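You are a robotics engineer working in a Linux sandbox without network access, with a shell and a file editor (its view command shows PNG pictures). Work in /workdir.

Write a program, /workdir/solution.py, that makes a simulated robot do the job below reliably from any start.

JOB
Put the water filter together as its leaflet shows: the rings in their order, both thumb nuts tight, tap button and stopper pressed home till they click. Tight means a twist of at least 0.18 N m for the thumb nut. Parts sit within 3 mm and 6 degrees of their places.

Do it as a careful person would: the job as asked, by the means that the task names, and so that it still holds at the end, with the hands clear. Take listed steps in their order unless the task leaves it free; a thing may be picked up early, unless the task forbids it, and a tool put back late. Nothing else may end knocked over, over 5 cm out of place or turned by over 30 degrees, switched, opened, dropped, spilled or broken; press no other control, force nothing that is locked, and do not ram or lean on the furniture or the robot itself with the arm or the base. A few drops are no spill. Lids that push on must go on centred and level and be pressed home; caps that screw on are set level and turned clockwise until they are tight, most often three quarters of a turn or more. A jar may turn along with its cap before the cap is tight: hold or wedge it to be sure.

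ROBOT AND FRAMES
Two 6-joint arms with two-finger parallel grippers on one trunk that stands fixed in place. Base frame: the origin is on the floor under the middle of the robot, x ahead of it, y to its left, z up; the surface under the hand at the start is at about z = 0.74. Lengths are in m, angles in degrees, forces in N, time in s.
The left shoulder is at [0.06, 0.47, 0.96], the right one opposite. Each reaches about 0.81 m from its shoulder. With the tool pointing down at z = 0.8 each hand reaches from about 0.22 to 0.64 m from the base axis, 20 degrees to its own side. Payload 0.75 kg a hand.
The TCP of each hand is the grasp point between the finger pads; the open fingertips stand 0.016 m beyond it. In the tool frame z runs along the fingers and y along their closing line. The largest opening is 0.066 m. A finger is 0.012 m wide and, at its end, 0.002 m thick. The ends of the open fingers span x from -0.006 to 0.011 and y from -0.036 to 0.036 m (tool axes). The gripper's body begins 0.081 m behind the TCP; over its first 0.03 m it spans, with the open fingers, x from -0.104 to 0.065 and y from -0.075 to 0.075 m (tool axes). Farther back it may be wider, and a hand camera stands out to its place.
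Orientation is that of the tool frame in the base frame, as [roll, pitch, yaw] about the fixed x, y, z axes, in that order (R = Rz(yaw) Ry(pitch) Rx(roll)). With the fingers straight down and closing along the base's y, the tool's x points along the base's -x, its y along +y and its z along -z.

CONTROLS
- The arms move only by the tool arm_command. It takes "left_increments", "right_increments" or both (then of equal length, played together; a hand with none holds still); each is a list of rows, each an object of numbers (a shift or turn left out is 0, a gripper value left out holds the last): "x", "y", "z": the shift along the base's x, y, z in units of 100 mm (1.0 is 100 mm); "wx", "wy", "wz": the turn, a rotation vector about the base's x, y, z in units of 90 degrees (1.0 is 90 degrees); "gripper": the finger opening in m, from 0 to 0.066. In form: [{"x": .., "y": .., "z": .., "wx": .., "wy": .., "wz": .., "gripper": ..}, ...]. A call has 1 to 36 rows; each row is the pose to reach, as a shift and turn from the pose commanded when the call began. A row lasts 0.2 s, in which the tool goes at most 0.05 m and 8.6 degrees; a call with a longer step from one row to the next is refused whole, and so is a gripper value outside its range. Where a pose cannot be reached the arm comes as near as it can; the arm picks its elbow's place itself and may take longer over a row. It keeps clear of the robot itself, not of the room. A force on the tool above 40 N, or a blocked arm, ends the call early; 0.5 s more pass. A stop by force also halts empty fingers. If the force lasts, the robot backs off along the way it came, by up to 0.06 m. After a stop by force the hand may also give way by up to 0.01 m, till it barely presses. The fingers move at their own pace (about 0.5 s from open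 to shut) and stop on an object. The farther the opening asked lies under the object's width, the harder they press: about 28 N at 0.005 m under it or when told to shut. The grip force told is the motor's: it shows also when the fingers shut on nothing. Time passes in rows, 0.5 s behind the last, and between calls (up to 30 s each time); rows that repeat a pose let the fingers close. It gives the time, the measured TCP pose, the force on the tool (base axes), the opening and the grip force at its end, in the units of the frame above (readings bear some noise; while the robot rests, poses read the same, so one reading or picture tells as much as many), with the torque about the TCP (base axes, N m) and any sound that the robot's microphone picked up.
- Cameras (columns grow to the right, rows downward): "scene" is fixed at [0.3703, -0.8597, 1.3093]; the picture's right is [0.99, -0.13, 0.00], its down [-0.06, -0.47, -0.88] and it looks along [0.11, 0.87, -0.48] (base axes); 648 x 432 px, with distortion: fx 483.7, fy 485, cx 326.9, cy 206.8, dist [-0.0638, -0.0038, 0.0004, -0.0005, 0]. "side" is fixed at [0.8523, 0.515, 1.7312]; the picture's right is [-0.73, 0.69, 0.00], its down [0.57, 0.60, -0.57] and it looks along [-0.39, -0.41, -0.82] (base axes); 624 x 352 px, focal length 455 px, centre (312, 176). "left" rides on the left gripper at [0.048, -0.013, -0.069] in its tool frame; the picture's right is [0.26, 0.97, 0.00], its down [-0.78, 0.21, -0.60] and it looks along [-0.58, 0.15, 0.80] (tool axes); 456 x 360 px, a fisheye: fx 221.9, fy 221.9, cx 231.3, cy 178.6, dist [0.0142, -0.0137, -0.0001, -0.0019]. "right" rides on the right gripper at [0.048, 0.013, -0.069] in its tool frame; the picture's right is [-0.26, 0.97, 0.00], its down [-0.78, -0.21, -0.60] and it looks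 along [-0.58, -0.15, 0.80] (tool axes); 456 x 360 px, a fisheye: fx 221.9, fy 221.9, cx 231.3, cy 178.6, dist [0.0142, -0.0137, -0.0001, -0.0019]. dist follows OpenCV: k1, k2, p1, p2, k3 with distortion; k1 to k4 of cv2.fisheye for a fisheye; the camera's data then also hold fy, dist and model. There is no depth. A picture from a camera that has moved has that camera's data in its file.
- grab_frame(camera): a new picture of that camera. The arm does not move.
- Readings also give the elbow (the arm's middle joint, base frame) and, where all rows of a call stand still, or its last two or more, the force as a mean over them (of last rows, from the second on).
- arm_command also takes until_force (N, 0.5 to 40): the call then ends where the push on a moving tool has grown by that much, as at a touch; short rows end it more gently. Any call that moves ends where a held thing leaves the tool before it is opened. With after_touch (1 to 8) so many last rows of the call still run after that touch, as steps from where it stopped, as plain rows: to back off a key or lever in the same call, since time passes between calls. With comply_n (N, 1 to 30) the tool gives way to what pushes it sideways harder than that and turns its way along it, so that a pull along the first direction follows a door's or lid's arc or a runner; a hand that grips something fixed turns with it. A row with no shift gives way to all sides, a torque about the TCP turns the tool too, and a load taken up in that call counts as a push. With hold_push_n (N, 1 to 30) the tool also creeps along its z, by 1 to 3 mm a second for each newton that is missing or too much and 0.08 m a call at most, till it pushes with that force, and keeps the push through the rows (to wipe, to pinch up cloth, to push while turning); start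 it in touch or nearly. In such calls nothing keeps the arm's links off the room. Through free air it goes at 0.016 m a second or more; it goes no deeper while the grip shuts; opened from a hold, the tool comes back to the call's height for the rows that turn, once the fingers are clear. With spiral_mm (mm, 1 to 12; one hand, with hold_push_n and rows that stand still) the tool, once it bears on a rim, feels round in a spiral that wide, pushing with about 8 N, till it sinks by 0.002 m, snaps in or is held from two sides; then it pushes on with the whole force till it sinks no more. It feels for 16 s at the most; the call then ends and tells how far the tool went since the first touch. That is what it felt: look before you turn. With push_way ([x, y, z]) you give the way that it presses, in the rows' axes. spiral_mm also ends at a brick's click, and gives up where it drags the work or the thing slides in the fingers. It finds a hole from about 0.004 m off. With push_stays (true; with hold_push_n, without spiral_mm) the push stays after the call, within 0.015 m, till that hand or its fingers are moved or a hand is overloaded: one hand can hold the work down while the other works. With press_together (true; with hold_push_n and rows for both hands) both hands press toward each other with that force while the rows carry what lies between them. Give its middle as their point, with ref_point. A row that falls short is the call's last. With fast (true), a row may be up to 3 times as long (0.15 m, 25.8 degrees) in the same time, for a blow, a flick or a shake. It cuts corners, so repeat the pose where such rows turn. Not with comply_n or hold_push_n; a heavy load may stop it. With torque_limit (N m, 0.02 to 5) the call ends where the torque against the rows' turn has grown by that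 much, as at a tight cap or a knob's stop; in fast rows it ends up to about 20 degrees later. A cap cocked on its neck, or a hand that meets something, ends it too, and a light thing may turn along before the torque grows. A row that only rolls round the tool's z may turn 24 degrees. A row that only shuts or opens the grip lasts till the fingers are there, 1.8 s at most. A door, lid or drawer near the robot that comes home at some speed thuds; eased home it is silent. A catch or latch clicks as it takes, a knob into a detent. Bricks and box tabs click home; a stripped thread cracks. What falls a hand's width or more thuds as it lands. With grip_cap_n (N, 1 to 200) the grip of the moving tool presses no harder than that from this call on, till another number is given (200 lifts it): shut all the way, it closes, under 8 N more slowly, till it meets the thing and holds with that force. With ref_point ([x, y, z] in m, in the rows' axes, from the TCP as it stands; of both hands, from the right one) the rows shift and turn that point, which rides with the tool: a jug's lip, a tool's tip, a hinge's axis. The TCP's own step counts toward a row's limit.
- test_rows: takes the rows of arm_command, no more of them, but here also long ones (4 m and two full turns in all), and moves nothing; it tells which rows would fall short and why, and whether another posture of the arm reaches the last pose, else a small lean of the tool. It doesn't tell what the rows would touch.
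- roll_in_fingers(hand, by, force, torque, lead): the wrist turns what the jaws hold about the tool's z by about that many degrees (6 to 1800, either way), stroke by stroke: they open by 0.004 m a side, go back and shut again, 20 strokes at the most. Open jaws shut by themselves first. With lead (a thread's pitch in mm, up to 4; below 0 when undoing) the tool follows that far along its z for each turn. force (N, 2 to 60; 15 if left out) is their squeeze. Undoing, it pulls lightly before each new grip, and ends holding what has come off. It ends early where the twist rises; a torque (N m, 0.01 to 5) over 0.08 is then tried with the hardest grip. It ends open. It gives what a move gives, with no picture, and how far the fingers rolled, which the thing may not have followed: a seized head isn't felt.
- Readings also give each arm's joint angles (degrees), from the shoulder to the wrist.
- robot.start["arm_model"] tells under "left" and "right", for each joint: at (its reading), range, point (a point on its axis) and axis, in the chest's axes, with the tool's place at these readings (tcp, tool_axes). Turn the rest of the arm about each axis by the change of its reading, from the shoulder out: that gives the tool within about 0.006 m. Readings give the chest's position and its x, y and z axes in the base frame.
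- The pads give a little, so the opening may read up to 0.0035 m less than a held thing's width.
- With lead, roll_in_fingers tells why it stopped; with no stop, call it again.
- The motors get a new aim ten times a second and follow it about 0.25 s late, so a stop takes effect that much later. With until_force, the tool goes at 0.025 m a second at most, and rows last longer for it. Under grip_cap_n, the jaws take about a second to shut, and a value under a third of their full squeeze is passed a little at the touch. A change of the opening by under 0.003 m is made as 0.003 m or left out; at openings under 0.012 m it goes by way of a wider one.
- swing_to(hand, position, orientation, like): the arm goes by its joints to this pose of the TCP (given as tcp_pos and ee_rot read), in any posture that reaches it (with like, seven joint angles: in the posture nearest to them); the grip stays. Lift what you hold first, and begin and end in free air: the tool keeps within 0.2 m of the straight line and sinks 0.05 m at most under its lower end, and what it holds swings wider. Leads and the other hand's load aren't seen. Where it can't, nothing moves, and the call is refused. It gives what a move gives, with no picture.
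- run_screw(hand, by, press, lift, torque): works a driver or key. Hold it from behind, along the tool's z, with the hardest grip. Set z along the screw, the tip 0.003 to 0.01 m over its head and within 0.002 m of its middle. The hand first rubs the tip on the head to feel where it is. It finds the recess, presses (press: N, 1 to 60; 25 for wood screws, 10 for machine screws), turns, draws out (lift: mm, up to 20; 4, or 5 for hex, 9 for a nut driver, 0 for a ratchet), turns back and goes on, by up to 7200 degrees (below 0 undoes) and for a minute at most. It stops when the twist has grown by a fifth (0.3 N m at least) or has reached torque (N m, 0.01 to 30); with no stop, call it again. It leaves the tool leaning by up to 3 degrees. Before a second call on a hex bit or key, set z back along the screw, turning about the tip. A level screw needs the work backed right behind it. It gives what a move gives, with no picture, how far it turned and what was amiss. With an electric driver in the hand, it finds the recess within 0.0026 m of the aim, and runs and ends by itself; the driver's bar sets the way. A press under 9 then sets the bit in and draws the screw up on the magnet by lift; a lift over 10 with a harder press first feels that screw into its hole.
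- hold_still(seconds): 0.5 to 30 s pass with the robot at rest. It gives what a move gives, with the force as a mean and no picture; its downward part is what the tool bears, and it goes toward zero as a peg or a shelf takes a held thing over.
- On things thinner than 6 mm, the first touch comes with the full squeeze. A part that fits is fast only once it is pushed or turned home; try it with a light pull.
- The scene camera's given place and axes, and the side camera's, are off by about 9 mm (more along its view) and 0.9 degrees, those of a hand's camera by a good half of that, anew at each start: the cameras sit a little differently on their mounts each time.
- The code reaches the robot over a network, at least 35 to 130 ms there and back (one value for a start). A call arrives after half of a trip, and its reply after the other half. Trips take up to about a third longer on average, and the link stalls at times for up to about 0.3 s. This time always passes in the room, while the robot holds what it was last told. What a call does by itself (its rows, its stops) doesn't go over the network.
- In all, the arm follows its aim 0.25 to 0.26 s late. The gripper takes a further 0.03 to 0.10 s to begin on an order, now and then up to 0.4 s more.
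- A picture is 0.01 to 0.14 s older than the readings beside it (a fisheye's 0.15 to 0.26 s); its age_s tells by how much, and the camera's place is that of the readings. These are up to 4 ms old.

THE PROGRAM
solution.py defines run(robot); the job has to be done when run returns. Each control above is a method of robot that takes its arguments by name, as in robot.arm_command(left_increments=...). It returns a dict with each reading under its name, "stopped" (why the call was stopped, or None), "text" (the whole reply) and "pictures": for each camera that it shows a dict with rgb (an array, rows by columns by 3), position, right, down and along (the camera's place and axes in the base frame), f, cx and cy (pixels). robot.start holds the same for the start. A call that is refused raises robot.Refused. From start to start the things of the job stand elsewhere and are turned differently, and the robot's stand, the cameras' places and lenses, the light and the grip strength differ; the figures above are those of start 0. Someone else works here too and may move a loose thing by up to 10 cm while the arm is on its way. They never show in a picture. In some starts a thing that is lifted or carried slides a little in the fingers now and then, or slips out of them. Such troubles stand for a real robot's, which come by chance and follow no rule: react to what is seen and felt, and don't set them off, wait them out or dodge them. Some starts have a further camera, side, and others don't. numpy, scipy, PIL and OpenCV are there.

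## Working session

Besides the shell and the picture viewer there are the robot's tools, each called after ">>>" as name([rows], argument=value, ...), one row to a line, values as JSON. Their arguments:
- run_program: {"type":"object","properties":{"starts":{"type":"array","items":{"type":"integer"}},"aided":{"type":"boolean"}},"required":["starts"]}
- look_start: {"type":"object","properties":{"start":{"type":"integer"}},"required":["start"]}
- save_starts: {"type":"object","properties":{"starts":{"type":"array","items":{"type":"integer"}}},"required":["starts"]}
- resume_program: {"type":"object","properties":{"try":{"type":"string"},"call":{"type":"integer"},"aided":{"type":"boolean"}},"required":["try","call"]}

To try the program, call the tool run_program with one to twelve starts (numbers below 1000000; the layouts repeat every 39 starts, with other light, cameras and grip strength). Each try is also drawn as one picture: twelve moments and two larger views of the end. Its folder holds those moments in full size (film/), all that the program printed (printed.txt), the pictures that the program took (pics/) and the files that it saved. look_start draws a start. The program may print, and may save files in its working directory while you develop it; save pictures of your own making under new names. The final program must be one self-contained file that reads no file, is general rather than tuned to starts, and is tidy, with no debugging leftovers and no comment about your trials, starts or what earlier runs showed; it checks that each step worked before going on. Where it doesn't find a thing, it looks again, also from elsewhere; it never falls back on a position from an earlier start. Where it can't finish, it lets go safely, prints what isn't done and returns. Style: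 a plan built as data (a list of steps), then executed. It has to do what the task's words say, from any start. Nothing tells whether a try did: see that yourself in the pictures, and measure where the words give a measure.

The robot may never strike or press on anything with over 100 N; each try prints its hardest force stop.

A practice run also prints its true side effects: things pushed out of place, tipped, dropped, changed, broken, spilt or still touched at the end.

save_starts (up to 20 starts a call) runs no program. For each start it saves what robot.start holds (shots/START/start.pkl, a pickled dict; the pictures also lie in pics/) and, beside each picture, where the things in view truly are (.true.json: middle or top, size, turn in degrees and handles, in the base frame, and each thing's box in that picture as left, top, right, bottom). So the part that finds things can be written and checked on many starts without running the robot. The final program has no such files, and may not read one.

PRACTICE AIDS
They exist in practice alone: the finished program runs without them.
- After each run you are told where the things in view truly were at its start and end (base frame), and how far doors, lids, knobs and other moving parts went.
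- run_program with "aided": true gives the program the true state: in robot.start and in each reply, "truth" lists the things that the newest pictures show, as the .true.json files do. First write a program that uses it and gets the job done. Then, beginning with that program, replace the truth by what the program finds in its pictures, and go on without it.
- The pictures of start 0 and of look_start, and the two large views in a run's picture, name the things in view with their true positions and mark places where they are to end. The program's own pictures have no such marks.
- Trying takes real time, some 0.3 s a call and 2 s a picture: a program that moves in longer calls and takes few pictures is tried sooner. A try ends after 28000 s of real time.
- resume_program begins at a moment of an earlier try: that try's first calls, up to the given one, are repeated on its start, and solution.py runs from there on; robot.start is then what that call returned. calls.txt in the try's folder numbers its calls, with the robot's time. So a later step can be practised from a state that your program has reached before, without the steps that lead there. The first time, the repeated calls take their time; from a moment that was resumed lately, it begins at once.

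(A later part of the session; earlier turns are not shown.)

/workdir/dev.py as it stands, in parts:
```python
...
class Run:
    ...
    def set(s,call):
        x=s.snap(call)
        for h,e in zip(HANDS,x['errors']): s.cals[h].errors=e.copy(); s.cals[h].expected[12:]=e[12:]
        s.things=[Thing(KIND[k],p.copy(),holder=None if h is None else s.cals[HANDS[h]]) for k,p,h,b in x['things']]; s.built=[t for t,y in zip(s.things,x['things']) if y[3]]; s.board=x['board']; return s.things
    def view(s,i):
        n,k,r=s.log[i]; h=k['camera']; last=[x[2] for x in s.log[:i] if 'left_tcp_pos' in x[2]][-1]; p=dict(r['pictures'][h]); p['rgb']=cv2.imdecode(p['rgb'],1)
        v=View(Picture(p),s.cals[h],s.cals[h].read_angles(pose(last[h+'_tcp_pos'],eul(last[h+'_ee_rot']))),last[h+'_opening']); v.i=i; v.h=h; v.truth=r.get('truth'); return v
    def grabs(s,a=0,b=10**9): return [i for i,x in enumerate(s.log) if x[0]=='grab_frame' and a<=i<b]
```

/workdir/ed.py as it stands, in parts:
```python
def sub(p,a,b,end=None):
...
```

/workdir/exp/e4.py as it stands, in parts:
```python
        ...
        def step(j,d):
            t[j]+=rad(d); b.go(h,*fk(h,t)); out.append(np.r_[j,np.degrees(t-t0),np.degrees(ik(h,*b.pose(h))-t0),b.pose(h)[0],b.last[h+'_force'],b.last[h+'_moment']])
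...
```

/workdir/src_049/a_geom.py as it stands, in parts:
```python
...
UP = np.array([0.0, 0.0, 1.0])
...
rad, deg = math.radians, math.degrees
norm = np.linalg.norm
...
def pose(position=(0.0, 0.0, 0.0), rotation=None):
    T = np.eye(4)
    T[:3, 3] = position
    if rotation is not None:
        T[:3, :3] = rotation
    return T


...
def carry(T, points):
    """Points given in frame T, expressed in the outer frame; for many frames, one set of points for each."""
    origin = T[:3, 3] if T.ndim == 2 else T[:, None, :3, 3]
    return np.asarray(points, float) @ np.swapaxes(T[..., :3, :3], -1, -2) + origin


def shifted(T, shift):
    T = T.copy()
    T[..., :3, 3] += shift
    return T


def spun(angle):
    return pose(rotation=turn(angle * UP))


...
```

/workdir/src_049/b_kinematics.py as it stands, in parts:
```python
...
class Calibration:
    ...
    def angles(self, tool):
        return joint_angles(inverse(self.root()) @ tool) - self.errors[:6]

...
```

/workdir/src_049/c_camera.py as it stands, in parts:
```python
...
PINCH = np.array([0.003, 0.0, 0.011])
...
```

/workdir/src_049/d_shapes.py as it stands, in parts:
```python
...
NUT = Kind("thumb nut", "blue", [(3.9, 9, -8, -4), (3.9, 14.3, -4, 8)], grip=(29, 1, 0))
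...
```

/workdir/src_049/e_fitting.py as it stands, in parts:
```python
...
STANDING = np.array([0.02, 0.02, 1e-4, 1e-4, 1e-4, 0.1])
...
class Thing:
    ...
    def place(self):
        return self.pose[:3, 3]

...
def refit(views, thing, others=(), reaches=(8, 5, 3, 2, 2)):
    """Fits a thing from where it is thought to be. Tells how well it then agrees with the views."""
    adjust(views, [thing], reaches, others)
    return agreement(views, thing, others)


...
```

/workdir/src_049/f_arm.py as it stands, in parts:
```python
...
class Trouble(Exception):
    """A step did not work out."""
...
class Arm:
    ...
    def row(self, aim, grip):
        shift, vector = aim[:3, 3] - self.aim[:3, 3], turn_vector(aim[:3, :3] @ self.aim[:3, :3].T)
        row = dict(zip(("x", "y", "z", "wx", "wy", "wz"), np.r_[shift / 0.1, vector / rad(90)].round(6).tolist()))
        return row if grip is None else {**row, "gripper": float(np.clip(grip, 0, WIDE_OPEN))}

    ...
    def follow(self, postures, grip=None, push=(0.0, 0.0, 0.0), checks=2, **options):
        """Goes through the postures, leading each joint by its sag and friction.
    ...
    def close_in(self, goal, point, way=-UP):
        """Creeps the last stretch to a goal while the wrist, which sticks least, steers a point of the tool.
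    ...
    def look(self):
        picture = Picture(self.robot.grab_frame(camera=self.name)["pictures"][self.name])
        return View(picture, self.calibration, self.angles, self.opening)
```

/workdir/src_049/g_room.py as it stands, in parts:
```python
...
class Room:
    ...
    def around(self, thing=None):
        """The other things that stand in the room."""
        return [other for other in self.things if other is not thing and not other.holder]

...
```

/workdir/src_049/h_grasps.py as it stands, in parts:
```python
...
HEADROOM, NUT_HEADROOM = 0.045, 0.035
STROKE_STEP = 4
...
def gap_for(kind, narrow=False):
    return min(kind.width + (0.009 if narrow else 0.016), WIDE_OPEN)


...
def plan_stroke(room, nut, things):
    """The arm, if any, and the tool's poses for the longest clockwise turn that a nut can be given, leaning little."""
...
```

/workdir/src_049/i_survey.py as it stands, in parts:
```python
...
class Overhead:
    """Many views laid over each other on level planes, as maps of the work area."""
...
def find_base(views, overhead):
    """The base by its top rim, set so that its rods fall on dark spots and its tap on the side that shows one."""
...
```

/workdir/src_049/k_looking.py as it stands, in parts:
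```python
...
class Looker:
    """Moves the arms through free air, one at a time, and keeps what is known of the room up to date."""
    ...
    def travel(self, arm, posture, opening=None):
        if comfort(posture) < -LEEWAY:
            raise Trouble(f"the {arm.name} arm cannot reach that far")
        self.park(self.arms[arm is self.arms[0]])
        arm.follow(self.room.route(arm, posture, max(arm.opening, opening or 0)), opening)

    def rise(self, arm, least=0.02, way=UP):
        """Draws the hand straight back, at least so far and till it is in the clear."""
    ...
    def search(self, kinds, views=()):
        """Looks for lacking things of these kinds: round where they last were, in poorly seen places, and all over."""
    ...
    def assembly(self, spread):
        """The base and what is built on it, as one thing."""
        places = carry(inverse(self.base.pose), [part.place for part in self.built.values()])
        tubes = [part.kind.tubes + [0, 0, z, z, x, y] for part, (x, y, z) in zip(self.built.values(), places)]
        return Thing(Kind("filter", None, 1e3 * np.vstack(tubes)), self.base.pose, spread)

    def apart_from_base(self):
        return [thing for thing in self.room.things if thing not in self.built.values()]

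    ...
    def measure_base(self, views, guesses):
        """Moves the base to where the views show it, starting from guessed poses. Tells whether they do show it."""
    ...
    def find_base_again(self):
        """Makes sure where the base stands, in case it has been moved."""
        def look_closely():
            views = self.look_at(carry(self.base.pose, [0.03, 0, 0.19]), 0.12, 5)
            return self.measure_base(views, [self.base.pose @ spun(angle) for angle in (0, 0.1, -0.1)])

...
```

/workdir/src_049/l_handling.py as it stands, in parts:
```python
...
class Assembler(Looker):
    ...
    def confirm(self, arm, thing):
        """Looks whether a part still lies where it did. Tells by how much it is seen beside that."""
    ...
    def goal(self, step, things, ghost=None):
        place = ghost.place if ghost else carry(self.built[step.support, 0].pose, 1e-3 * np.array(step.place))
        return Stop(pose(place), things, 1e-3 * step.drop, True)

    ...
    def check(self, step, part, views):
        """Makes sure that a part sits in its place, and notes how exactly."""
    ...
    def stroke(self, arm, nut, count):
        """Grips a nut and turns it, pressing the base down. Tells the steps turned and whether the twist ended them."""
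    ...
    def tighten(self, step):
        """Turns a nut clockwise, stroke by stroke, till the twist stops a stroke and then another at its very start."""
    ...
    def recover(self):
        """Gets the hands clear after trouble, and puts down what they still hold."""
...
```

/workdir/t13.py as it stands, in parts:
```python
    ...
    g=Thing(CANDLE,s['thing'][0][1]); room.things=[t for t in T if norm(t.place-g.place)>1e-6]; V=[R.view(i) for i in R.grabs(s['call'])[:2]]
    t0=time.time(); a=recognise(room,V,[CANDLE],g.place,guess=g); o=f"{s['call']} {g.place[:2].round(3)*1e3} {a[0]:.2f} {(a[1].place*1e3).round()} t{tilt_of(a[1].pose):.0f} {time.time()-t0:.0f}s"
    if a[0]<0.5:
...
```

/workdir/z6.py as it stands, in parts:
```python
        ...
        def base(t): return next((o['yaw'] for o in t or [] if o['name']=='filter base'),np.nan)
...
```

```bash
cd /workdir; cat z5.py; for n in 047 048 050; do python z5.py $n; done 2>&1 | cut -c1-260 | head -90
```

```text
import sys,glob,re,numpy as np
for d in sorted(sum((glob.glob(f'runs/{a}*') for a in sys.argv[1:]),[])):
    try: L=open(d+'/out.txt').read().split('\n')
    except: continue
    cur=None; T=''
    for l in L+['=plan_stroke x 0deg lean0']:
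        m=re.search(r'=plan_stroke (\w+)\s+(\d+)deg lean(\d+)',l)
        if m:
            if cur and cur['s']:
                k=next((i for i,s in enumerate(cur['s']) if s[0]),len(cur['s']))
                print(d[5:8],d.split('start')[1],cur['h'],f'n{k}',' | '.join(f"{s[0]} {s[1]} z{s[2]:.1f} d{s[3]:.0f} M{s[4]}" for s in cur['s'][k:k+6]))
            cur=dict(h=f'{m[1][0]}{m[2]}/{m[3]}',s=[])
        m=re.search(r'stopped in row (\d+).*?: the (\w+)',l)
        if m: T=m[2][0].upper()+m[1]
        m=re.search(r'=stroke\s+(\d+/\d+) \[(.*?)\].*off\[(.*?)\] M(\S+)',l)
        if m: cur['s'].append((T,m[1],float(m[2].split()[2])-900,np.hypot(*[float(x) for x in m[3].split()[:2]]),m[4])); T=''
047 235 r120/30 n19 T9 22/29 z63.7 d1 M-0.53 | T3 1/29 z64.0 d1 M-0.74
047 235 l104/42 n23 T22 20/25 z64.2 d3 M-0.58 | T16 13/25 z64.1 d2 M-0.5 | T4 2/25 z64.2 d2 M-0.21
047 239 r124/36 n18 T12 25/30 z64.1 d2 M-0.67 | T7 5/30 z64.0 d1 M-0.4
047 239 r100/48 n24 T14 11/24 z64.0 d1 M-0.6 | T6 4/24 z63.8 d2 M-0.46
047 241 r104/48 n22 T15 13/25 z64.1 d1 M-0.36 | T15 13/25 z63.9 d1 M-0.24 | T3 0/25 z64.1 d2 M-0.6
047 241 l108/48 n21 T16 13/26 z63.9 d1 M-0.43 | T13 10/26 z64.0 d2 M-0.59 | T3 0/26 z64.0 d0 M-0.76
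047 243 l100/42 n24 T14 12/24 z64.3 d2 M-0.49 |  24/24 z64.8 d2 M0.11 | T3 0/24 z64.1 d2 M-0.34 | T3 0/24 z64.5 d1 M-0.35
047 243 l136/30 n16 T8 22/33 z64.5 d2 M-0.36 | T7 4/33 z64.7 d1 M-0.68
047 246 r152/18 n15 T8 6/37 z64.0 d2 M-0.66 | T9 25/37 z65.0 d3 M-0.5 | T6 3/37 z65.0 d3 M-0.34
047 246 l148/30 n15 T8 24/36 z64.0 d1 M-0.6 | T6 4/36 z64.4 d1 M-0.44
047 251 r240/0 n9 T16 34/59 z64.4 d1 M-0.37 | T4 1/59 z64.5 d1 M-0.4
047 251 r132/30 n17 T4 17/32 z64.8 d1 M-0.69 | T9 6/32 z64.4 d4 M-0.51
047 254 r120/36 n19 T16 28/29 z63.6 d3 M-0.02 | T11 8/29 z63.4 d3 M-0.39
047 254 r96/48 n24 T13 11/23 z63.5 d1 M-0.52 | T7 5/23 z63.3 d2 M-0.4
047 256 r100/48 n24 T14 11/24 z64.0 d1 M-0.46 | T15 12/24 z64.1 d1 M-0.22 | T5 3/24 z64.0 d3 M-0.3
047 256 r128/30 n17 T13 27/31 z64.2 d0 M-0.24 | T9 6/31 z64.2 d3 M-0.41
047 258 r240/0 n9 T9 47/59 z64.3 d2 M-0.31 | T5 2/59 z63.8 d1 M-0.6
047 258 r144/30 n16 T16 14/35 z64.2 d1 M-0.46 | H12 28/35 z64.2 d19 M-0.12
047 258 l144/24 n0 T5 2/35 z64.8 d1 M-0.54 | T4 2/35 z65.0 d3 M-0.44
047 265 r112/42 n20 T26 23/27 z63.9 d2 M-0.49 | T16 13/27 z63.7 d3 M-0.43 | T5 2/27 z64.0 d4 M-0.34
047 265 l92/48 n24 T15 13/22 z64.1 d1 M-0.35 | T13 11/22 z64.1 d0 M-0.57 | T8 6/22 z63.8 d2 M-0.36
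047 271 r240/0 n9 T17 55/59 z65.6 d0 M-0.5 | T3 0/59 z65.1 d1 M-0.55
047 271 r240/0 n9 T19 57/59 z65.5 d1 M-0.31 | T3 0/59 z65.1 d1 M-0.31
047 272 r112/42 n20 T22 20/27 z64.3 d2 M-0.75 | T3 1/27 z64.2 d1 M-0.47
047 272 l104/42 n9 T27 24/25 z68.6 d1 M0.15 |  25/25 z68.3 d0 M0.24 |  25/25 z68.0 d2 M0.28 |  25/25 z67.8 d1 M0.22 |  25/25 z67.4 d1 M0.34 |  25/25 z67.1 d2 M0.3
048 273 l164/6 n14 T3 0/40 z65.1 d1 M-0.73 | T4 2/40 z65.2 d1 M-0.5
048 273 l240/0 n9 T9 47/59 z65.8 d2 M-0.25 | T4 1/59 z64.6 d1 M-0.22
048 275 r104/42 n22 T14 12/25 z64.0 d1 M-0.39 | T15 12/25 z64.0 d2 M-0.38 | T4 2/25 z63.9 d2 M-0.61
048 275 l120/30 n19 T3 15/29 z64.5 d2 M-0.62 | T3 15/29 z64.6 d2 M-0.71 | T8 5/29 z64.9 d1 M-0.26
048 276 r184/6 n12 T18 16/45 z64.4 d2 M-0.44 | T9 7/45 z65.0 d1 M-0.55
048 276 l128/30 n18 T6 4/31 z64.6 d2 M-0.2 | T5 3/31 z64.3 d2 M-0.43
048 277 r124/24 n18 T12 25/30 z64.4 d3 M-0.51 | T7 4/30 z64.1 d2 M-0.38
048 277 r112/48 n20 T25 23/27 z64.0 d0 M-0.56 | T15 13/27 z64.0 d14 M-0.49
048 277 r108/42 n0 T4 1/26 z63.7 d4 M-0.46 | T4 1/26 z64.0 d4 M-0.55
048 281 r240/0 n9 T20 37/59 z64.6 d1 M-0.55 | T6 4/59 z64.8 d2 M-0.32
048 281 r144/30 n16 T19 17/35 z64.6 d1 M-0.11 | T3 0/35 z64.5 d3 M-0.62
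048 283 l128/24 n18 T4 2/31 z65.1 d1 M-0.23 | T3 0/31 z64.9 d0 M-0.8
048 283 l240/0 n9 T10 28/59 z65.1 d1 M-0.21 | T9 6/59 z65.5 d3 M-0.48
048 286 r240/0 n0 H7 59/59 z71.9 d1 M0.08 |  59/59 z70.6 d1 M0.15 |  59/59 z71.2 d1 M0.18 |  59/59 z69.4 d0 M0.17 |  59/59 z68.5 d0 M0.12 |  59/59 z67.7 d1 M0.14
048 286 l240/6 n9 T7 45/59 z64.7 d0 M-0.45 | T5 3/59 z64.0 d0 M-0.31
048 287 r160/18 n14 T9 7/39 z64.7 d1 M-0.1 | T3 0/39 z64.4 d2 M-0.51
048 287 r116/36 n19 T20 18/28 z64.3 d1 M-0.37 | T6 4/28 z64.0 d1 M-0.22
048 288 r240/6 n9 T10 48/59 z65.6 d0 M-0.36 | T6 4/59 z65.8 d1 M-0.82
048 288 r132/30 n17 T13 11/32 z64.4 d1 M-0.09 | T3 0/32 z64.5 d1 M-0.42
048 289 l152/18 n15 T15 13/37 z65.2 d2 M-0.44 | T5 3/37 z64.8 d2 M-0.5
048 289 l240/0 n9 T13 31/59 z65.2 d1 M-0.38 | T3 0/59 z65.2 d1 M-0.12
048 291 r240/0 n9 T15 33/59 z65.4 d1 M-0.51 | T3 0/59 z64.3 d3 M-0.11
048 291 r148/18 n16 T18 16/36 z64.4 d1 M-0.44 | T9 7/36 z64.4 d2 M-0.45
048 292 l148/18 n16 T9 6/36 z64.0 d0 M-0.22 | T8 4/36 z63.6 d1 M-0.47
048 292 l240/0 n9 T14 32/59 z64.1 d1 M-0.68 | T3 0/59 z63.5 d3 M-0.21
050 294 r132/30 n17 T17 15/32 z63.9 d1 M-0.19 | T6 4/32 z64.0 d1 M-0.64
050 294 l120/36 n19 T7 19/29 z64.0 d2 M-0.59 | T3 0/29 z63.8 d1 M-0.2
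050 304 r112/42 n20 T24 22/27 z64.1 d2 M-0.5 | H26 23/27 z63.9 d29 M-0.1
050 304 r100/48 n0 T3 0/24 z63.9 d2 M-0.27 |  24/24 z63.8 d4 M0.21 | T3 0/24 z63.4 d2 M-0.23 | T14 12/24 z64.0 d4 M-0.34 | T3 0/24 z63.9 d4 M-0.38
050 304 r84/48 n28 T5 2/20 z63.6 d1 M-0.29 | T5 3/20 z64.7 d13 M-0.35
050 305 l116/42 n19 T29 27/28 z64.6 d3 M-0.01 | T18 15/28 z64.2 d3 M-0.44 | T8 6/28 z65.0 d4 M-0.3
050 305 l144/24 n16 T19 17/35 z64.6 d1 M-0.42 | T9 6/35 z64.8 d1 M-0.62
```

```bash
cd /workdir; grep -n "tighten" -A 70 runs/050_start304/out.txt | sed -n 1,130p | cut -c1-170; grep -n "def plan_stroke" -A 32 src/h_grasps.py
```

```text
222:tighten [717 1196s] tighten a thumb nut 39
223-  =plan_stroke right  112deg lean42 
224-  =close_in 3.425e-05 aside[-0.4  0.1] 
225-  =stroke   27/27 [553.3 -65.5 971.7] a0.79 off[-1.6 -0.5  1.7] M0.24  
226-  =stroke   27/27 [553.2 -66.3 971.2] a0.20 off[-2.   0.5  0.1] M0.25  
227-  =stroke   27/27 [553.1 -66.  970.8] a0.22 off[-1.3  0.2 -2.5] M0.3  
228-  =stroke   27/27 [553.2 -66.3 970.3] a0.20 off[-2.2 -1.2 -0.2] M0.28  
229-  =stroke   27/27 [553.1 -66.7 970.2] a0.44 off[-0.6  0.3  5.2] M0.3  
230-  =stroke   27/27 [553.3 -66.4 969.7] a0.18 off[-2.2  0.2  5.4] M0.25  
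231-  =stroke   27/27 [552.8 -66.8 969.5] a0.26 off[-0.9  0.8  3.7] M0.26  
232-  =stroke   27/27 [552.6 -67.  968.9] a0.17 off[-1.2  0.3  2. ] M0.23  
233-  =stroke   27/27 [552.5 -67.1 968.7] a0.25 off[-0.5  1.4  0. ] M0.24  
234-  =stroke   27/27 [552.5 -66.7 968. ] a0.25 off[-2.3  1.   6.9] M0.24  
235-  =stroke   27/27 [552.5 -67.7 967.7] a0.21 off[ 0.5  2.2 -0.8] M0.11  
236-  =stroke   27/27 [552.7 -67.  967.3] a0.37 off[-0.9 -0.8  2.2] M0.27  
237-  =stroke   27/27 [552.8 -67.6 967. ] a0.27 off[2.  1.4 2. ] M0.17  
238-  =stroke   27/27 [552.9 -68.1 966.7] a0.37 off[-0.9  0.9  6.8] M0.21  
239-  =stroke   27/27 [552.8 -67.7 966.3] a0.34 off[-1.6  1.7  2.8] M0.22  
240-  =stroke   27/27 [552.8 -68.1 965.8] a0.32 off[-0.   0.4  2.1] M0.29  
241-  =stroke   27/27 [553.5 -67.7 965.5] a0.40 off[-0.7  0.6 -0.4] M0.22  
242-  =stroke   27/27 [553.6 -68.6 965.3] a0.31 off[-0.2  0.9 -0.5] M0.14  
243-  =stroke   27/27 [552.8 -68.  964.7] a0.32 off[-1.1  0.2  2.8] M0.23  
244-  =stroke   27/27 [553.1 -68.7 964.4] a0.33 off[-0.6  0.1  2. ] M0.28  
245-  !! 850 None stopped in row 24 (right hand): the torque grew by the amount asked; the commanded pose is now the measured one
246-  =stroke   22/27 [553.1 -69.3 964.1] a0.27 off[-0.2  1.7 -1. ] M-0.5  
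247-  !! 856 None stopped in row 26 (right hand): the held thing left the tool; the commanded pose is now the measured one
248-  =stroke   23/27 [552.3 -68.7 963.9] a0.34 off[-22.3  18.3  -3.7] M-0.1  
249-  XX stroke Trouble the fingers missed the thumb nut
250-recover [862 1587s] 
251-find_base_again [867 1594s] 
252-  =measure_base  False [550.4 -25.9] -177.3 a0.10 
253-  =measure_base  False [550.4 -25.9] -177.3 a0.28 
254-  XX find_base_again Trouble the filter's base is not where it was
255-recover [933 1743s] 
256-find_base_again [936 1750s] 
257-  =measure_base  False [550.4 -25.9] -177.3 a0.10 
258-  =measure_base  False [550.4 -25.9] -177.3 a0.28 
259-  XX find_base_again Trouble the filter's base is not where it was
260-recover [1000 1892s] 
261-find_base_again [1003 1899s] 
262-  =measure_base  False [550.4 -25.9] -177.3 a0.10 
263-  =measure_base  False [550.4 -25.9] -177.3 a0.29 
264-  XX find_base_again Trouble the filter's base is not where it was
265-recover [1066 2039s] 
266-find_base_again [1069 2046s] 
267-  =measure_base  False [550.4 -25.9] -177.3 a0.10 
268-  =measure_base  False [550.4 -25.9] -177.3 a0.29 
269-  XX find_base_again Trouble the filter's base is not where it was
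270-recover [1133 2190s] 
271-find_base_again [1136 2197s] 
272-  =measure_base  False [550.4 -25.9] -177.3 a0.09 
273-  =measure_base  True [582.  -50.5] -167.3 a0.39 
274-  =measure_base  True [581.7 -50.5] -152.8 a0.28 
275:tighten [1215 2390s] tighten a thumb nut 39
276-  =plan_stroke right  100deg lean48 
277-  =close_in -0.0003096 aside[ 0.  -0.1] 
278-  !! 1228 None stopped in row 3 (right hand): the torque grew by the amount asked; the commanded pose is now the measured one
279-  =stroke   0/24 [600.2 -84.4 963.9] a0.34 off[-1.5  1.4  5.7] M-0.27  
280-  =stroke   24/24 [600.8 -84.7 963.8] a0.40 off[3.4 1.7 0.2] M0.21  
281-  !! 1240 None stopped in row 3 (right hand): the torque grew by the amount asked; the commanded pose is now the measured one
282-  =stroke   0/24 [601.7 -83.6 963.4] a0.42 off[-1.6 -1.2  3.3] M-0.23  
283-  !! 1245 None stopped in row 14 (right hand): the torque grew by the amount asked; the commanded pose is now the measured one
284-  =stroke   12/24 [601.7 -83.9 964. ] a0.55 off[ 3.7 -1.5 -1. ] M-0.34  
285-  !! 1251 None stopped in row 3 (right hand): the torque grew by the amount asked; the commanded pose is now the measured one
286-  =stroke   0/24 [600.8 -87.1 963.9] a0.27 off[-0.6  4.1  0.8] M-0.38  
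287-  find_base_again [1257 2457s] 
288-    =measure_base  True [583.4 -52.5] -155.4 a0.46 
289-  =check  1 miss[-1.  -0.4  0. ] a0.81  
290:tighten [1271 2503s] tighten a thumb nut -39
291-  =plan_stroke right  84deg lean48 
292-  =close_in 0.000793 aside[ 0.7 -1.1] 
293-  =stroke   20/20 [567.3 -17.  971.5] a0.81 off[-0.9  0.3  3.2] M0.24  
294-  =stroke   20/20 [567.5 -16.  971.1] a0.42 off[0.3 0.5 3. ] M0.24  
295-  =stroke   20/20 [566.8 -15.9 970.8] a0.40 off[-0.2  0.7  4.3] M0.21  
296-  =stroke   20/20 [567.1 -16.5 970.5] a0.40 off[-1.7  0.5  2.8] M0.15  
297-  =stroke   20/20 [567.1 -16.1 970.3] a0.41 off[-0.1  2.1  3.4] M0.24  
298-  =stroke   20/20 [566.9 -15.6 970. ] a0.38 off[-0.4  1.   6.7] M0.3  
299-  =stroke   20/20 [567.  -15.3 969.6] a0.44 off[-0.8  0.1  2.2] M0.24  
300-  =stroke   20/20 [566.7 -15.6 969.4] a0.43 off[0.6 0.9 1.5] M0.32  
301-  =stroke   20/20 [566.9 -15.6 969.2] a0.43 off[-0.  -0.1 -2. ] M0.28  
302-  =stroke   20/20 [566.7 -15.6 968.9] a0.40 off[-0.8  0.8  2.4] M0.29  
303-  =stroke   20/20 [566.4 -15.4 968.3] a0.43 off[-1.2 -0.   2.8] M0.19  
304-  =stroke   20/20 [566.1 -15.3 968.3] a0.39 off[ 0.1  1.1 -1.7] M0.28  
305-  =stroke   20/20 [566.3 -15.7 968. ] a0.44 off[0.5 0.3 0.6] M0.28  
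306-  =stroke   20/20 [566.2 -15.4 967.6] a0.42 off[ 0.6 -0.5  3.4] M0.3  
307-  =stroke   20/20 [566.1 -15.7 967.5] a0.44 off[-1.7  1.5 -2. ] M0.21  
308-  =stroke   20/20 [565.7 -15.4 967. ] a0.34 off[-1.2  0.4 -3.2] M0.22  
309-  =stroke   20/20 [565.6 -15.5 966.8] a0.34 off[0.2 1.6 3.7] M0.27  
310-  =stroke   20/20 [565.4 -15.2 966.5] a0.43 off[-0.6 -0.4 -0.5] M0.28  
311-  =stroke   20/20 [565.1 -15.1 966.5] a0.36 off[-0.8  0.5  2. ] M0.23  
312-  =stroke   20/20 [564.8 -15.  965.8] a0.32 off[-0.3  0.3  1.4] M0.27  
313-  =stroke   20/20 [564.2 -15.2 965.9] a0.35 off[ 0.3 -0.5  1.2] M0.34  
314-  =stroke   20/20 [564.7 -15.  965.4] a0.36 off[-1.4  1.1 -1.7] M0.26  
315-  =stroke   20/20 [564.  -14.5 965.2] a0.36 off[-0.3  0.3  2.2] M0.11  
316-  =stroke   20/20 [564.  -14.4 965. ] a0.34 off[0.1 0.9 0.6] M0.27  
317-  =stroke   20/20 [563.7 -14.3 964.6] a0.34 off[-0.2 -0.5  0.7] M0.16  
318-  =stroke   20/20 [563.4 -14.9 964.4] a0.34 off[-0.2  1.2  0.9] M0.25  
319-  =stroke   20/20 [562.5 -14.7 964.1] a0.31 off[-0.9  0.7 -0.4] M0.16  
320-  =stroke   20/20 [562.2 -14.8 963.8] a0.48 off[-0.3  0.2  1.6] M0.3  
321-  !! 1451 None stopped in row 5 (right hand): the torque grew by the amount asked; the commanded pose is now the measured one
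322-  =stroke   2/20 [562.2 -14.7 963.6] a0.41 off[0.7 0.2 2.2] M-0.29  
323-  !! 1457 None stopped in row 5 (right hand): the torque grew by the amount asked; the commanded pose is now the measured one
324-  =stroke   3/20 [559.8 -15.2 964.7] a0.40 off[ 9.6 -9.2 -0.5] M-0.35  
325-  find_base_again [1465 2943s] 
326-    =measure_base  True [579.8 -59. ] -160.6 a0.35 
327-  =check  1 miss[-1.2 -1.7  0. ] a0.78  
328-fit [1481 2994s] fit the upper tank 0
329-  search [1481 2994s] 
330-  =inspect upper tank[524.2, 426.6, 803.7]t8 from upper tank[524.3, 424.6, 804.6]t7  
331-  =plan_move left lean8 c0.1 ->([0.4, 0.19, 0.8], 0)  cpu6
332-  pick [1486 3010s] upper tank[524.2, 426.6, 803.7]t8 left lean8 c0.1 ->([0.4, 0.19, 0.8], 0)
333-    =close_in -0.0002 aside[-0.8 -0.5] 
334-    =see_in_hand  [ 1.  82.6 47.3] ax[-0.8  0.4] a0.58 op2.8 
335-  set_down [1501 3035s] left
336-    =lower 0.02067  
337-  =inspect upper tank[399.4, 193.6, 805.2]t0 from upper tank[399.7, 193.0, 805.1]t1  
338-  =plan_move right lean42 c1.3 ->FINAL  
339-  pick [1513 3062s] upper tank[399.4, 193.6, 805.2]t0 right lean42 c1.3 ->FINAL
340-    =close_in 0.0005579 aside[ 0.3 -0.1] 
341-    =see_in_hand  [34.2 81.1 43.4] ax[-41.5   3.8] a0.59 op4.0 
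342-  =see_in_hand  [35.7 80.4 44.1] ax[-41.3   4.8] a0.63 op4.0 
343-  =base_stands  True a0.40 
344-  line_up [1530 3087s] right fit the upper tank 0
345-    =close_in -0.0005681 aside[ 1.3 -0.4] 
346-    =see_in_hand  [36.1 80.  44.4] ax[-41.2   5.4] a0.53 op4.2 
347-    =close_in -0.0004624 aside[-0.3 -0.2] 
348-    =see_in_hand  [36.3 79.9 44.5] ax[-41.1   5.6] a0.53 op4.2 
349-  =lower -2.984e-05  
350-  =check  1 miss[ 0.1 -0.9  0. ] a0.60  
351-fit [1560 3124s] fit the tank lid 0
165:def plan_stroke(room, nut, things):
166-    """The arm, if any, and the tool's poses for the longest clockwise turn that a nut can be given, leaning little."""
167-    best, most = (None, []), 0.0
168-    upright = nut.pose @ np.array([spun(-angle) for angle in np.radians(np.arange(0, 720, STROKE_STEP))])
169-    for arm in room.arms:
170-        for lean in range(-60, 78, 6):
171-            tools = upright @ grasp_pose(NUT, lean, 0.001)
172-            postures = arm.calibration.angles(tools)
173-            clear = room.clearance(arm, postures[:len(tools) // 2], gap_for(NUT, True), things=things) > 0.002
174-            smooth = np.r_[True, np.nan_to_num(abs(np.diff(postures, axis=0)).max(1), nan=9) < rad(12)]
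175-            for margin, worth in ((rad(9), 1.0), (rad(3), 0.6)):
176-                fine = np.tile(clear, 2) & smooth & (comfort(postures) > margin)
177-                first, end = max(np.flatnonzero(np.diff(np.r_[0, fine, 0])).reshape(-1, 2), key=np.ptp, default=(0, 0))
178-                middle = (first + end) // 2
179-                effort = 1 + abs(lean) / 60 + 0.1 * (lean < 0) + 0.1 * room.strain(postures[[middle]])[0]
180-                merit = worth * min(end - first, 60) / effort
181-                if (end - first >= 8 and merit > most
182-                        and comfort(arm.calibration.angles(shifted(tools[middle], NUT_HEADROOM * UP))) > 0):
183-                    best, most = (arm, tools[max(first, middle - 30):min(end, middle + 30)]), merit
184-    return best
185-
186-
187-# ---------------------------------------------------------------- choosing viewpoints
188-
189-VIEW_POSES = np.array([pose(rotation=turn_onto(UP, slanted(lean, heading)) @ FINGERS_DOWN) @ spin for spin in SPINS[::3]
190-                       for lean in (0, 18, 36, 52) for heading in np.radians(np.arange(0, 360, 30 if lean else 360))])
191-
192-
193-def viewpoint(room, arm, point, distance, views=()):
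194-    """The cost and the posture of the best look at a point, about so far before the fingers and from a new side."""
195-    farther = np.repeat([1.0, 1.6, 2.6], len(VIEW_POSES))
196-    tools = np.tile(VIEW_POSES, (3, 1, 1))
197-    tools[:, :3, 3] = point - 0.012 * tools[:, :3, 0] - distance * farther[:, None] * tools[:, :3, 2]
```

```bash
cd /workdir; grep -n "find_base_again\|measure_base" runs/047_start258/out.txt runs/048_start277/out.txt | cut -c1-150; cat src/g_room.py | sed -n 1,60p; grep -n "def gap_for" -A 6 src/*.py; grep -n "STROKE_STEP\b.*=" src/*.py | head -3
cat > z8.py <<'E'
from dev import *
R=Run(sys.argv[1]); a,b=int(sys.argv[2]),int(sys.argv[3])
R.set(a); I=R.grabs(a,b); print(I)
V=[R.view(i) for i in I]; close,tour=V[:5],V[5:]
w=Looker.__new__(Looker); import types
w.room=types.SimpleNamespace(things=R.things); w.built={(t.kind,i):t for i,t in enumerate(R.built)}
print(w.base.kind.name, len(tour))
t0=time.time(); found=find_base(tour,Overhead(tour)).pose; hd=lambda T: deg(math.atan2(T[1,0],T[0,0]))
print('found',found[:2,3]*1e3,hd(found),time.time()-t0)
A=w.assembly(STANDING)
for name,views in (('tour',tour),('close',close),('both',V)):
  t0=time.time(); o=[]
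  for h in range(-180,180,15):
    t=replace(A,pose=pose(found[:3,3],w.base.pose[:3,:3])@spun(rad(h))); s=refit(views,t,w.apart_from_base()); o.append((round(float(s),2),h,(t.place[:2]*1e3).round(1).tolist(),round(hd(t.pose),1)))
  print(name,f'{time.time()-t0:.0f}s'); [print('  ',x) for x in sorted(o)[::-1][:7]]
E
python z8.py runs/050_start304 867 933
```

```text
runs/047_start258/out.txt:15:      find_base_again [91 234s] 
runs/047_start258/out.txt:16:        =measure_base  True [473.  -43.1] 179.9 a0.45 
runs/047_start258/out.txt:31:      find_base_again [149 383s] 
runs/047_start258/out.txt:32:        =measure_base  True [432.8 -46.5] -179.6 a0.49 
runs/047_start258/out.txt:287:  find_base_again [957 1851s] 
runs/047_start258/out.txt:288:    =measure_base  True [433.1 -49.9] 179.7 a0.43 
runs/047_start258/out.txt:315:find_base_again [1114 2268s] 
runs/047_start258/out.txt:316:  =measure_base  False [433.1 -49.9] 179.7 a0.10 
runs/047_start258/out.txt:317:  =measure_base  True [421.8 -22.5] 167.7 a0.49 
runs/047_start258/out.txt:318:  =measure_base  True [422.2 -22.6] 166.9 a0.44 
runs/047_start258/out.txt:326:  find_base_again [1215 2479s] 
runs/047_start258/out.txt:327:    =measure_base  True [422.4 -22.4] 167.3 a0.39 
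runs/047_start258/out.txt:354:  find_base_again [1305 2641s] 
runs/047_start258/out.txt:355:    =measure_base  True [422.1 -22.5] 167.5 a0.51 
runs/048_start277/out.txt:243:  find_base_again [875 1618s] 
runs/048_start277/out.txt:244:    =measure_base  True [521.2 -54. ] -179.3 a0.50 
runs/048_start277/out.txt:276:find_base_again [1034 2077s] 
runs/048_start277/out.txt:277:  =measure_base  False [521.2 -54. ] -179.3 a0.17 
runs/048_start277/out.txt:278:  =measure_base  True [510.8 -48.6] 174.4 a0.57 
runs/048_start277/out.txt:279:  =measure_base  True [510.8 -48.7] 174.3 a0.49 
runs/048_start277/out.txt:287:  find_base_again [1142 2318s] 
runs/048_start277/out.txt:288:    =measure_base  True [509.9 -48.2] 175.3 a0.51 
runs/048_start277/out.txt:323:  find_base_again [1271 2545s] 
runs/048_start277/out.txt:324:    =measure_base  True [510.  -48.3] 175.1 a0.57 
# ---------------------------------------------------------------- keeping clear

BOARD_SIZE = np.array([0.165, 0.44])
PLATFORM_FRONT, PLATFORM_TOP = 0.17, 0.833
FRONT_OF_TABLE, BACK_OF_TABLE, LEAFLET_TOP = 0.2, 0.58, 0.98


def finger_balls():
    """Points on one finger (y outward from its pad), each with the room it should keep."""
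    balls = []
    for z in (16, 9, 1, -8, -18, -30, -42, -56, -70, -84):
        back = 16 - z
        xs = np.linspace(-1.9 - 0.36 * back, 29 if z < -45 else 7.8 + 0.205 * back, 2 + (back > 10) + (back > 40))
        balls += [(x, y, z, 0.05 * back) for x in xs for y in (0.1 * back, min(1.9 + 0.43 * back, 27))]
    return 1e-3 * np.array(balls)


FINGER_BALLS = finger_balls()
HAND_BALLS = 1e-3 * np.array(
    [(x, y, z, 4) for x in (-20, 20) for y in (-73, -45, 45, 73) for z in (-80, -98)]
    + [(0, y, -92, 16) for y in (-58, -30, 0, 30, 58)]
    + [(x, y, z, size) for y in (-9, 9) for x, z, size in ((51, -79, 14), (32, -92, 13), (-92, -119, 24))]
    + [(-60, 0, -121, 19), (-38, 0, -119, 18), (0, 0, -120, 31), (0, 0, -160, 37), (0, 0, -200, 40)])


def gripper_balls(opening):
    finger = FINGER_BALLS + [0, opening / 2, 0, 0]
    return np.vstack([finger, finger * [1, -1, 1, 1], HAND_BALLS])


def arm_balls(calibration, postures, opening, load=None):
    """Centres [posture, ball, axis] and radii of balls that cover the forearm, the gripper and what it holds."""
    frames = calibration.frames(postures)
    balls = gripper_balls(opening)
    if load is not None:
        rim = carry(load.pose, load.kind.rims[::6, :3])
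        balls = np.vstack([balls, np.column_stack([rim, np.full(len(rim), 0.002)])])
    forearm = np.outer([0, 0.06, 0.12, 0.18, 0.24], UP)
    return (np.concatenate([carry(frames[-1], balls[:, :3]), carry(frames[2], forearm)], axis=1),
            np.r_[balls[:, 3], 0.05, 0.04, 0.035, 0.035, 0.04])


def box_distance(excess):
    """Distance from a box, given how far points lie beyond it along each axis."""
    return norm(excess.clip(0), axis=-1) + excess.max(-1).clip(max=0)


def detours(start, goal):
    """Ways for the joints from start to goal, by their corners: straight, raised from the shoulder, then at random."""
    lifts, dice = np.outer([0, 5, 10, 16, 24, 34], [0, -rad(1), 0, 0, 0, 0]), np.random.default_rng(0)
    for up, down in sorted(np.ndindex(6, 6), key=sum):
        yield [start] + [start + lifts[up]] * bool(up) + [goal + lifts[down]] * bool(down) + [goal]
    for scatter in np.radians(np.linspace(3, 25, 400)):
        corners = dice.normal([start, (start + goal) / 2, goal] + dice.choice(lifts, 3), scatter)
        if comfort(corners).min() > 0:
            yield [start, *corners, goal]


class Room:
    """What stands around: the table, the board, the parts and the robot."""
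src/h_grasps.py:26:def gap_for(kind, narrow=False):
src/h_grasps.py-27-    return min(kind.width + (0.009 if narrow else 0.016), WIDE_OPEN)
src/h_grasps.py-28-
src/h_grasps.py-29-
src/h_grasps.py-30-def way_back(tools):
src/h_grasps.py-31-    """The steepest way out from between open fingers."""
src/h_grasps.py-32-    across = tools[..., :3, 1]
src/h_grasps.py:7:STROKE_STEP = 4
[870, 873, 876, 879, 882, 885, 887, 889, 891, 893, 895, 897, 899, 901, 903, 905, 907, 910, 912, 914, 916, 918, 920, 922, 924, 926, 928, 930, 932]
base 24
found [575.01 -59.31] -93.38948806972205 2.1506805419921875
tour 14s
   (0.53, 30, [582.2, -50.4], -152.3)
   (0.52, 15, [582.2, -50.4], -152.8)
   (0.47, -150, [582.4, -50.6], 28.9)
   (0.46, -165, [582.1, -50.9], 24.2)
   (0.37, -180, [580.4, -52.4], 20.8)
   (0.33, 120, [581.5, -51.8], -57.6)
   (0.31, 45, [580.8, -52.7], -136.2)
close 3s
   (0.2, -165, [576.0, -57.3], 16.3)
   (0.19, 45, [573.7, -57.9], -135.2)
   (0.19, 15, [575.3, -57.1], -162.8)
   (0.19, -135, [574.7, -57.4], 45.1)
   (0.18, -150, [575.6, -57.4], 32.1)
   (0.17, 165, [575.9, -60.1], -10.5)
   (0.17, 30, [576.2, -57.3], -148.7)
both 17s
   (0.27, 30, [579.6, -53.4], -149.5)
   (0.27, 15, [577.3, -53.4], -161.1)
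   (0.27, -165, [577.8, -54.5], 17.8)
   (0.24, -135, [575.5, -56.4], 44.0)
   (0.24, -150, [578.2, -55.0], 30.6)
   (0.24, -180, [575.3, -56.3], 11.2)
   (0.22, 45, [575.3, -56.5], -135.1)
```

```bash
cd /workdir; cat > edit1.py <<'E'
from ed import sub
sub('k', '''            found = find_base(views, Overhead(views)).pose
            if not (self.measure_base(views, [found, pose(found[:3, 3], self.base.pose[:3, :3])]) and look_closely()):
''', '''            found = find_base(views, Overhead(views)).pose
            turned = [pose(found[:3, 3], self.base.pose[:3, :3]) @ spun(rad(angle)) for angle in range(-90, 91, 15)]
            if not (self.measure_base(views, [found, *turned]) and look_closely()):
''')
sub('l', '''    def tighten(self, step):''', '''    def tighten(self, step):
        """Turns a nut clockwise, stroke by stroke, till the twist stops two strokes in a row.

        Once the nut may be tight the strokes are kept short, so that the base cannot turn far along with it."""
        nut, home = self.built[step.slot], self.goal(step, []).pose[:3, 3]
        planned = np.r_[home[:2], nut.place[2]]
        nut.pose = pose(planned)
        arm, tools = plan_stroke(self.room, nut, self.room.around(nut))
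        if arm is None:
            raise Trouble("there is no room to turn the thumb nut")
        at = middle = len(tools) // 2
        self.travel(arm, arm.calibration.angles(shifted(tools[at], NUT_HEADROOM * UP)), gap_for(NUT, True))
        if arm.close_in(shifted(tools[at], self.confirm(arm, nut) * [1, 1, 0]), PINCH) > 0.005:
            raise Trouble("something is in the way to the thumb nut")
        stalls, short_strokes, dragged = [], 3 * (nut.place[2] - home[2] < 0.003), False
        while sum(stalls[-2:]) < 2 and not dragged:
            if (len(stalls) - 10) * len(tools) * STROKE_STEP > 10 * 360 or norm(nut.place - home) > 0.02:
                raise Trouble("the thumb nut does not turn tight")
            arm.follow(arm.calibration.angles(shifted(tools[:at + 1:2][::-1], nut.place - planned)))
            at, stalled = self.stroke(arm, nut, len(tools[1:10] if short_strokes > 0 else tools[1:]))
            # Only a twist far above tight turns the pressed-down base along, and that carries the hand aside.
            dragged = norm((carry(arm.tool, PINCH) - nut.place)[:2]) > 0.006
            stalls.append(stalled or dragged)
            short_strokes = 4 if stalled else short_strokes - 1
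        if not dragged:
            arm.follow(arm.calibration.angles(shifted(tools[min(at, middle):middle + 1], nut.place - planned)))
        self.rise(arm, HEADROOM)
        if sum(stalls[-2:]) < 2:
            raise Trouble("the base was moved before the thumb nut was felt to be tight")
        views = [] if dragged else [arm.look()]
        if dragged or norm((nut.place - planned)[:2]) > 0.0015:
            self.find_base_again()
        self.check(step, nut, views)

''', '''    def recover(self):''')
E
cat ed.py; grep -n "^HEADROOM\|^NUT_HEADROOM\|HEADROOM =" src/*.py
python - <<'E'
import re,glob,numpy as np
# displacement of the tool after strokes that ran free, and after stalls
free=[];st=[]
for f in glob.glob('/workdir/runs/04[4678]*/out.txt')+glob.glob('/workdir/runs/050*/out.txt'):
    T=False
    for l in open(f):
        if 'stopped in row' in l: T=True; continue
        m=re.search(r'=stroke\s+(\d+)/(\d+) \[(.*?)\].*off\[(.*?)\]',l)
        if m:
            d=np.hypot(*[float(x) for x in m[4].split()[:2]]); (st if T else free).append((round(d,1),f[14:26],m[1],m[2]))
        T=False
print(len(free),sorted(free)[::-1][:15]); print(len(st),sorted(st)[::-1][:15])
E
```

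```text
def sub(p,a,b,end=None):
    p='/workdir/src/'+[f for f in __import__('os').listdir('/workdir/src') if f[0]==p][0] if len(p)==1 else p
    s=open(p).read()
    if end is not None:
        assert s.count(a)==1,(p,a,s.count(a)); i=s.index(a); j=s.index(end,i+1) if end else len(s); s=s[:i]+b+s[j:]
    else:
        assert s.count(a)==1,(p,a,s.count(a)); s=s.replace(a,b)
    open(p,'w').write(s)
src/h_grasps.py:6:HEADROOM, NUT_HEADROOM = 0.045, 0.035
1631 [(np.float64(13.2), '044_start88/', '59', '59'), (np.float64(5.5), '046_start200', '18', '18'), (np.float64(4.5), '046_start200', '18', '18'), (np.float64(4.0), '046_start228', '25', '25'), (np.float64(3.8), '050_start304', '24', '24'), (np.float64(3.8), '048_start277', '30', '30'), (np.float64(3.8), '048_start273', '40', '40'), (np.float64(3.8), '046_start200', '18', '18'), (np.float64(3.8), '046_start200', '18', '18'), (np.float64(3.7), '046_start221', '59', '59'), (np.float64(3.7), '046_start206', '28', '28'), (np.float64(3.6), '048_start288', '59', '59'), (np.float64(3.6), '046_start228', '25', '25'), (np.float64(3.6), '046_start200', '18', '18'), (np.float64(3.6), '046_start200', '18', '18')]
233 [(np.float64(28.8), '050_start304', '23', '27'), (np.float64(18.7), '047_start258', '28', '35'), (np.float64(14.0), '048_start277', '13', '27'), (np.float64(13.3), '050_start304', '3', '20'), (np.float64(5.3), '046_start200', '17', '18'), (np.float64(4.4), '046_start229', '13', '32'), (np.float64(4.3), '047_start251', '6', '32'), (np.float64(4.1), '050_start304', '0', '24'), (np.float64(4.1), '047_start265', '2', '27'), (np.float64(4.0), '050_start304', '12', '24'), (np.float64(4.0), '048_start277', '1', '26'), (np.float64(3.8), '048_start277', '1', '26'), (np.float64(3.7), '050_start305', '6', '28'), (np.float64(3.7),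 '044_start113', '32', '38'), (np.float64(3.6), '046_start200', '17', '18')]
```

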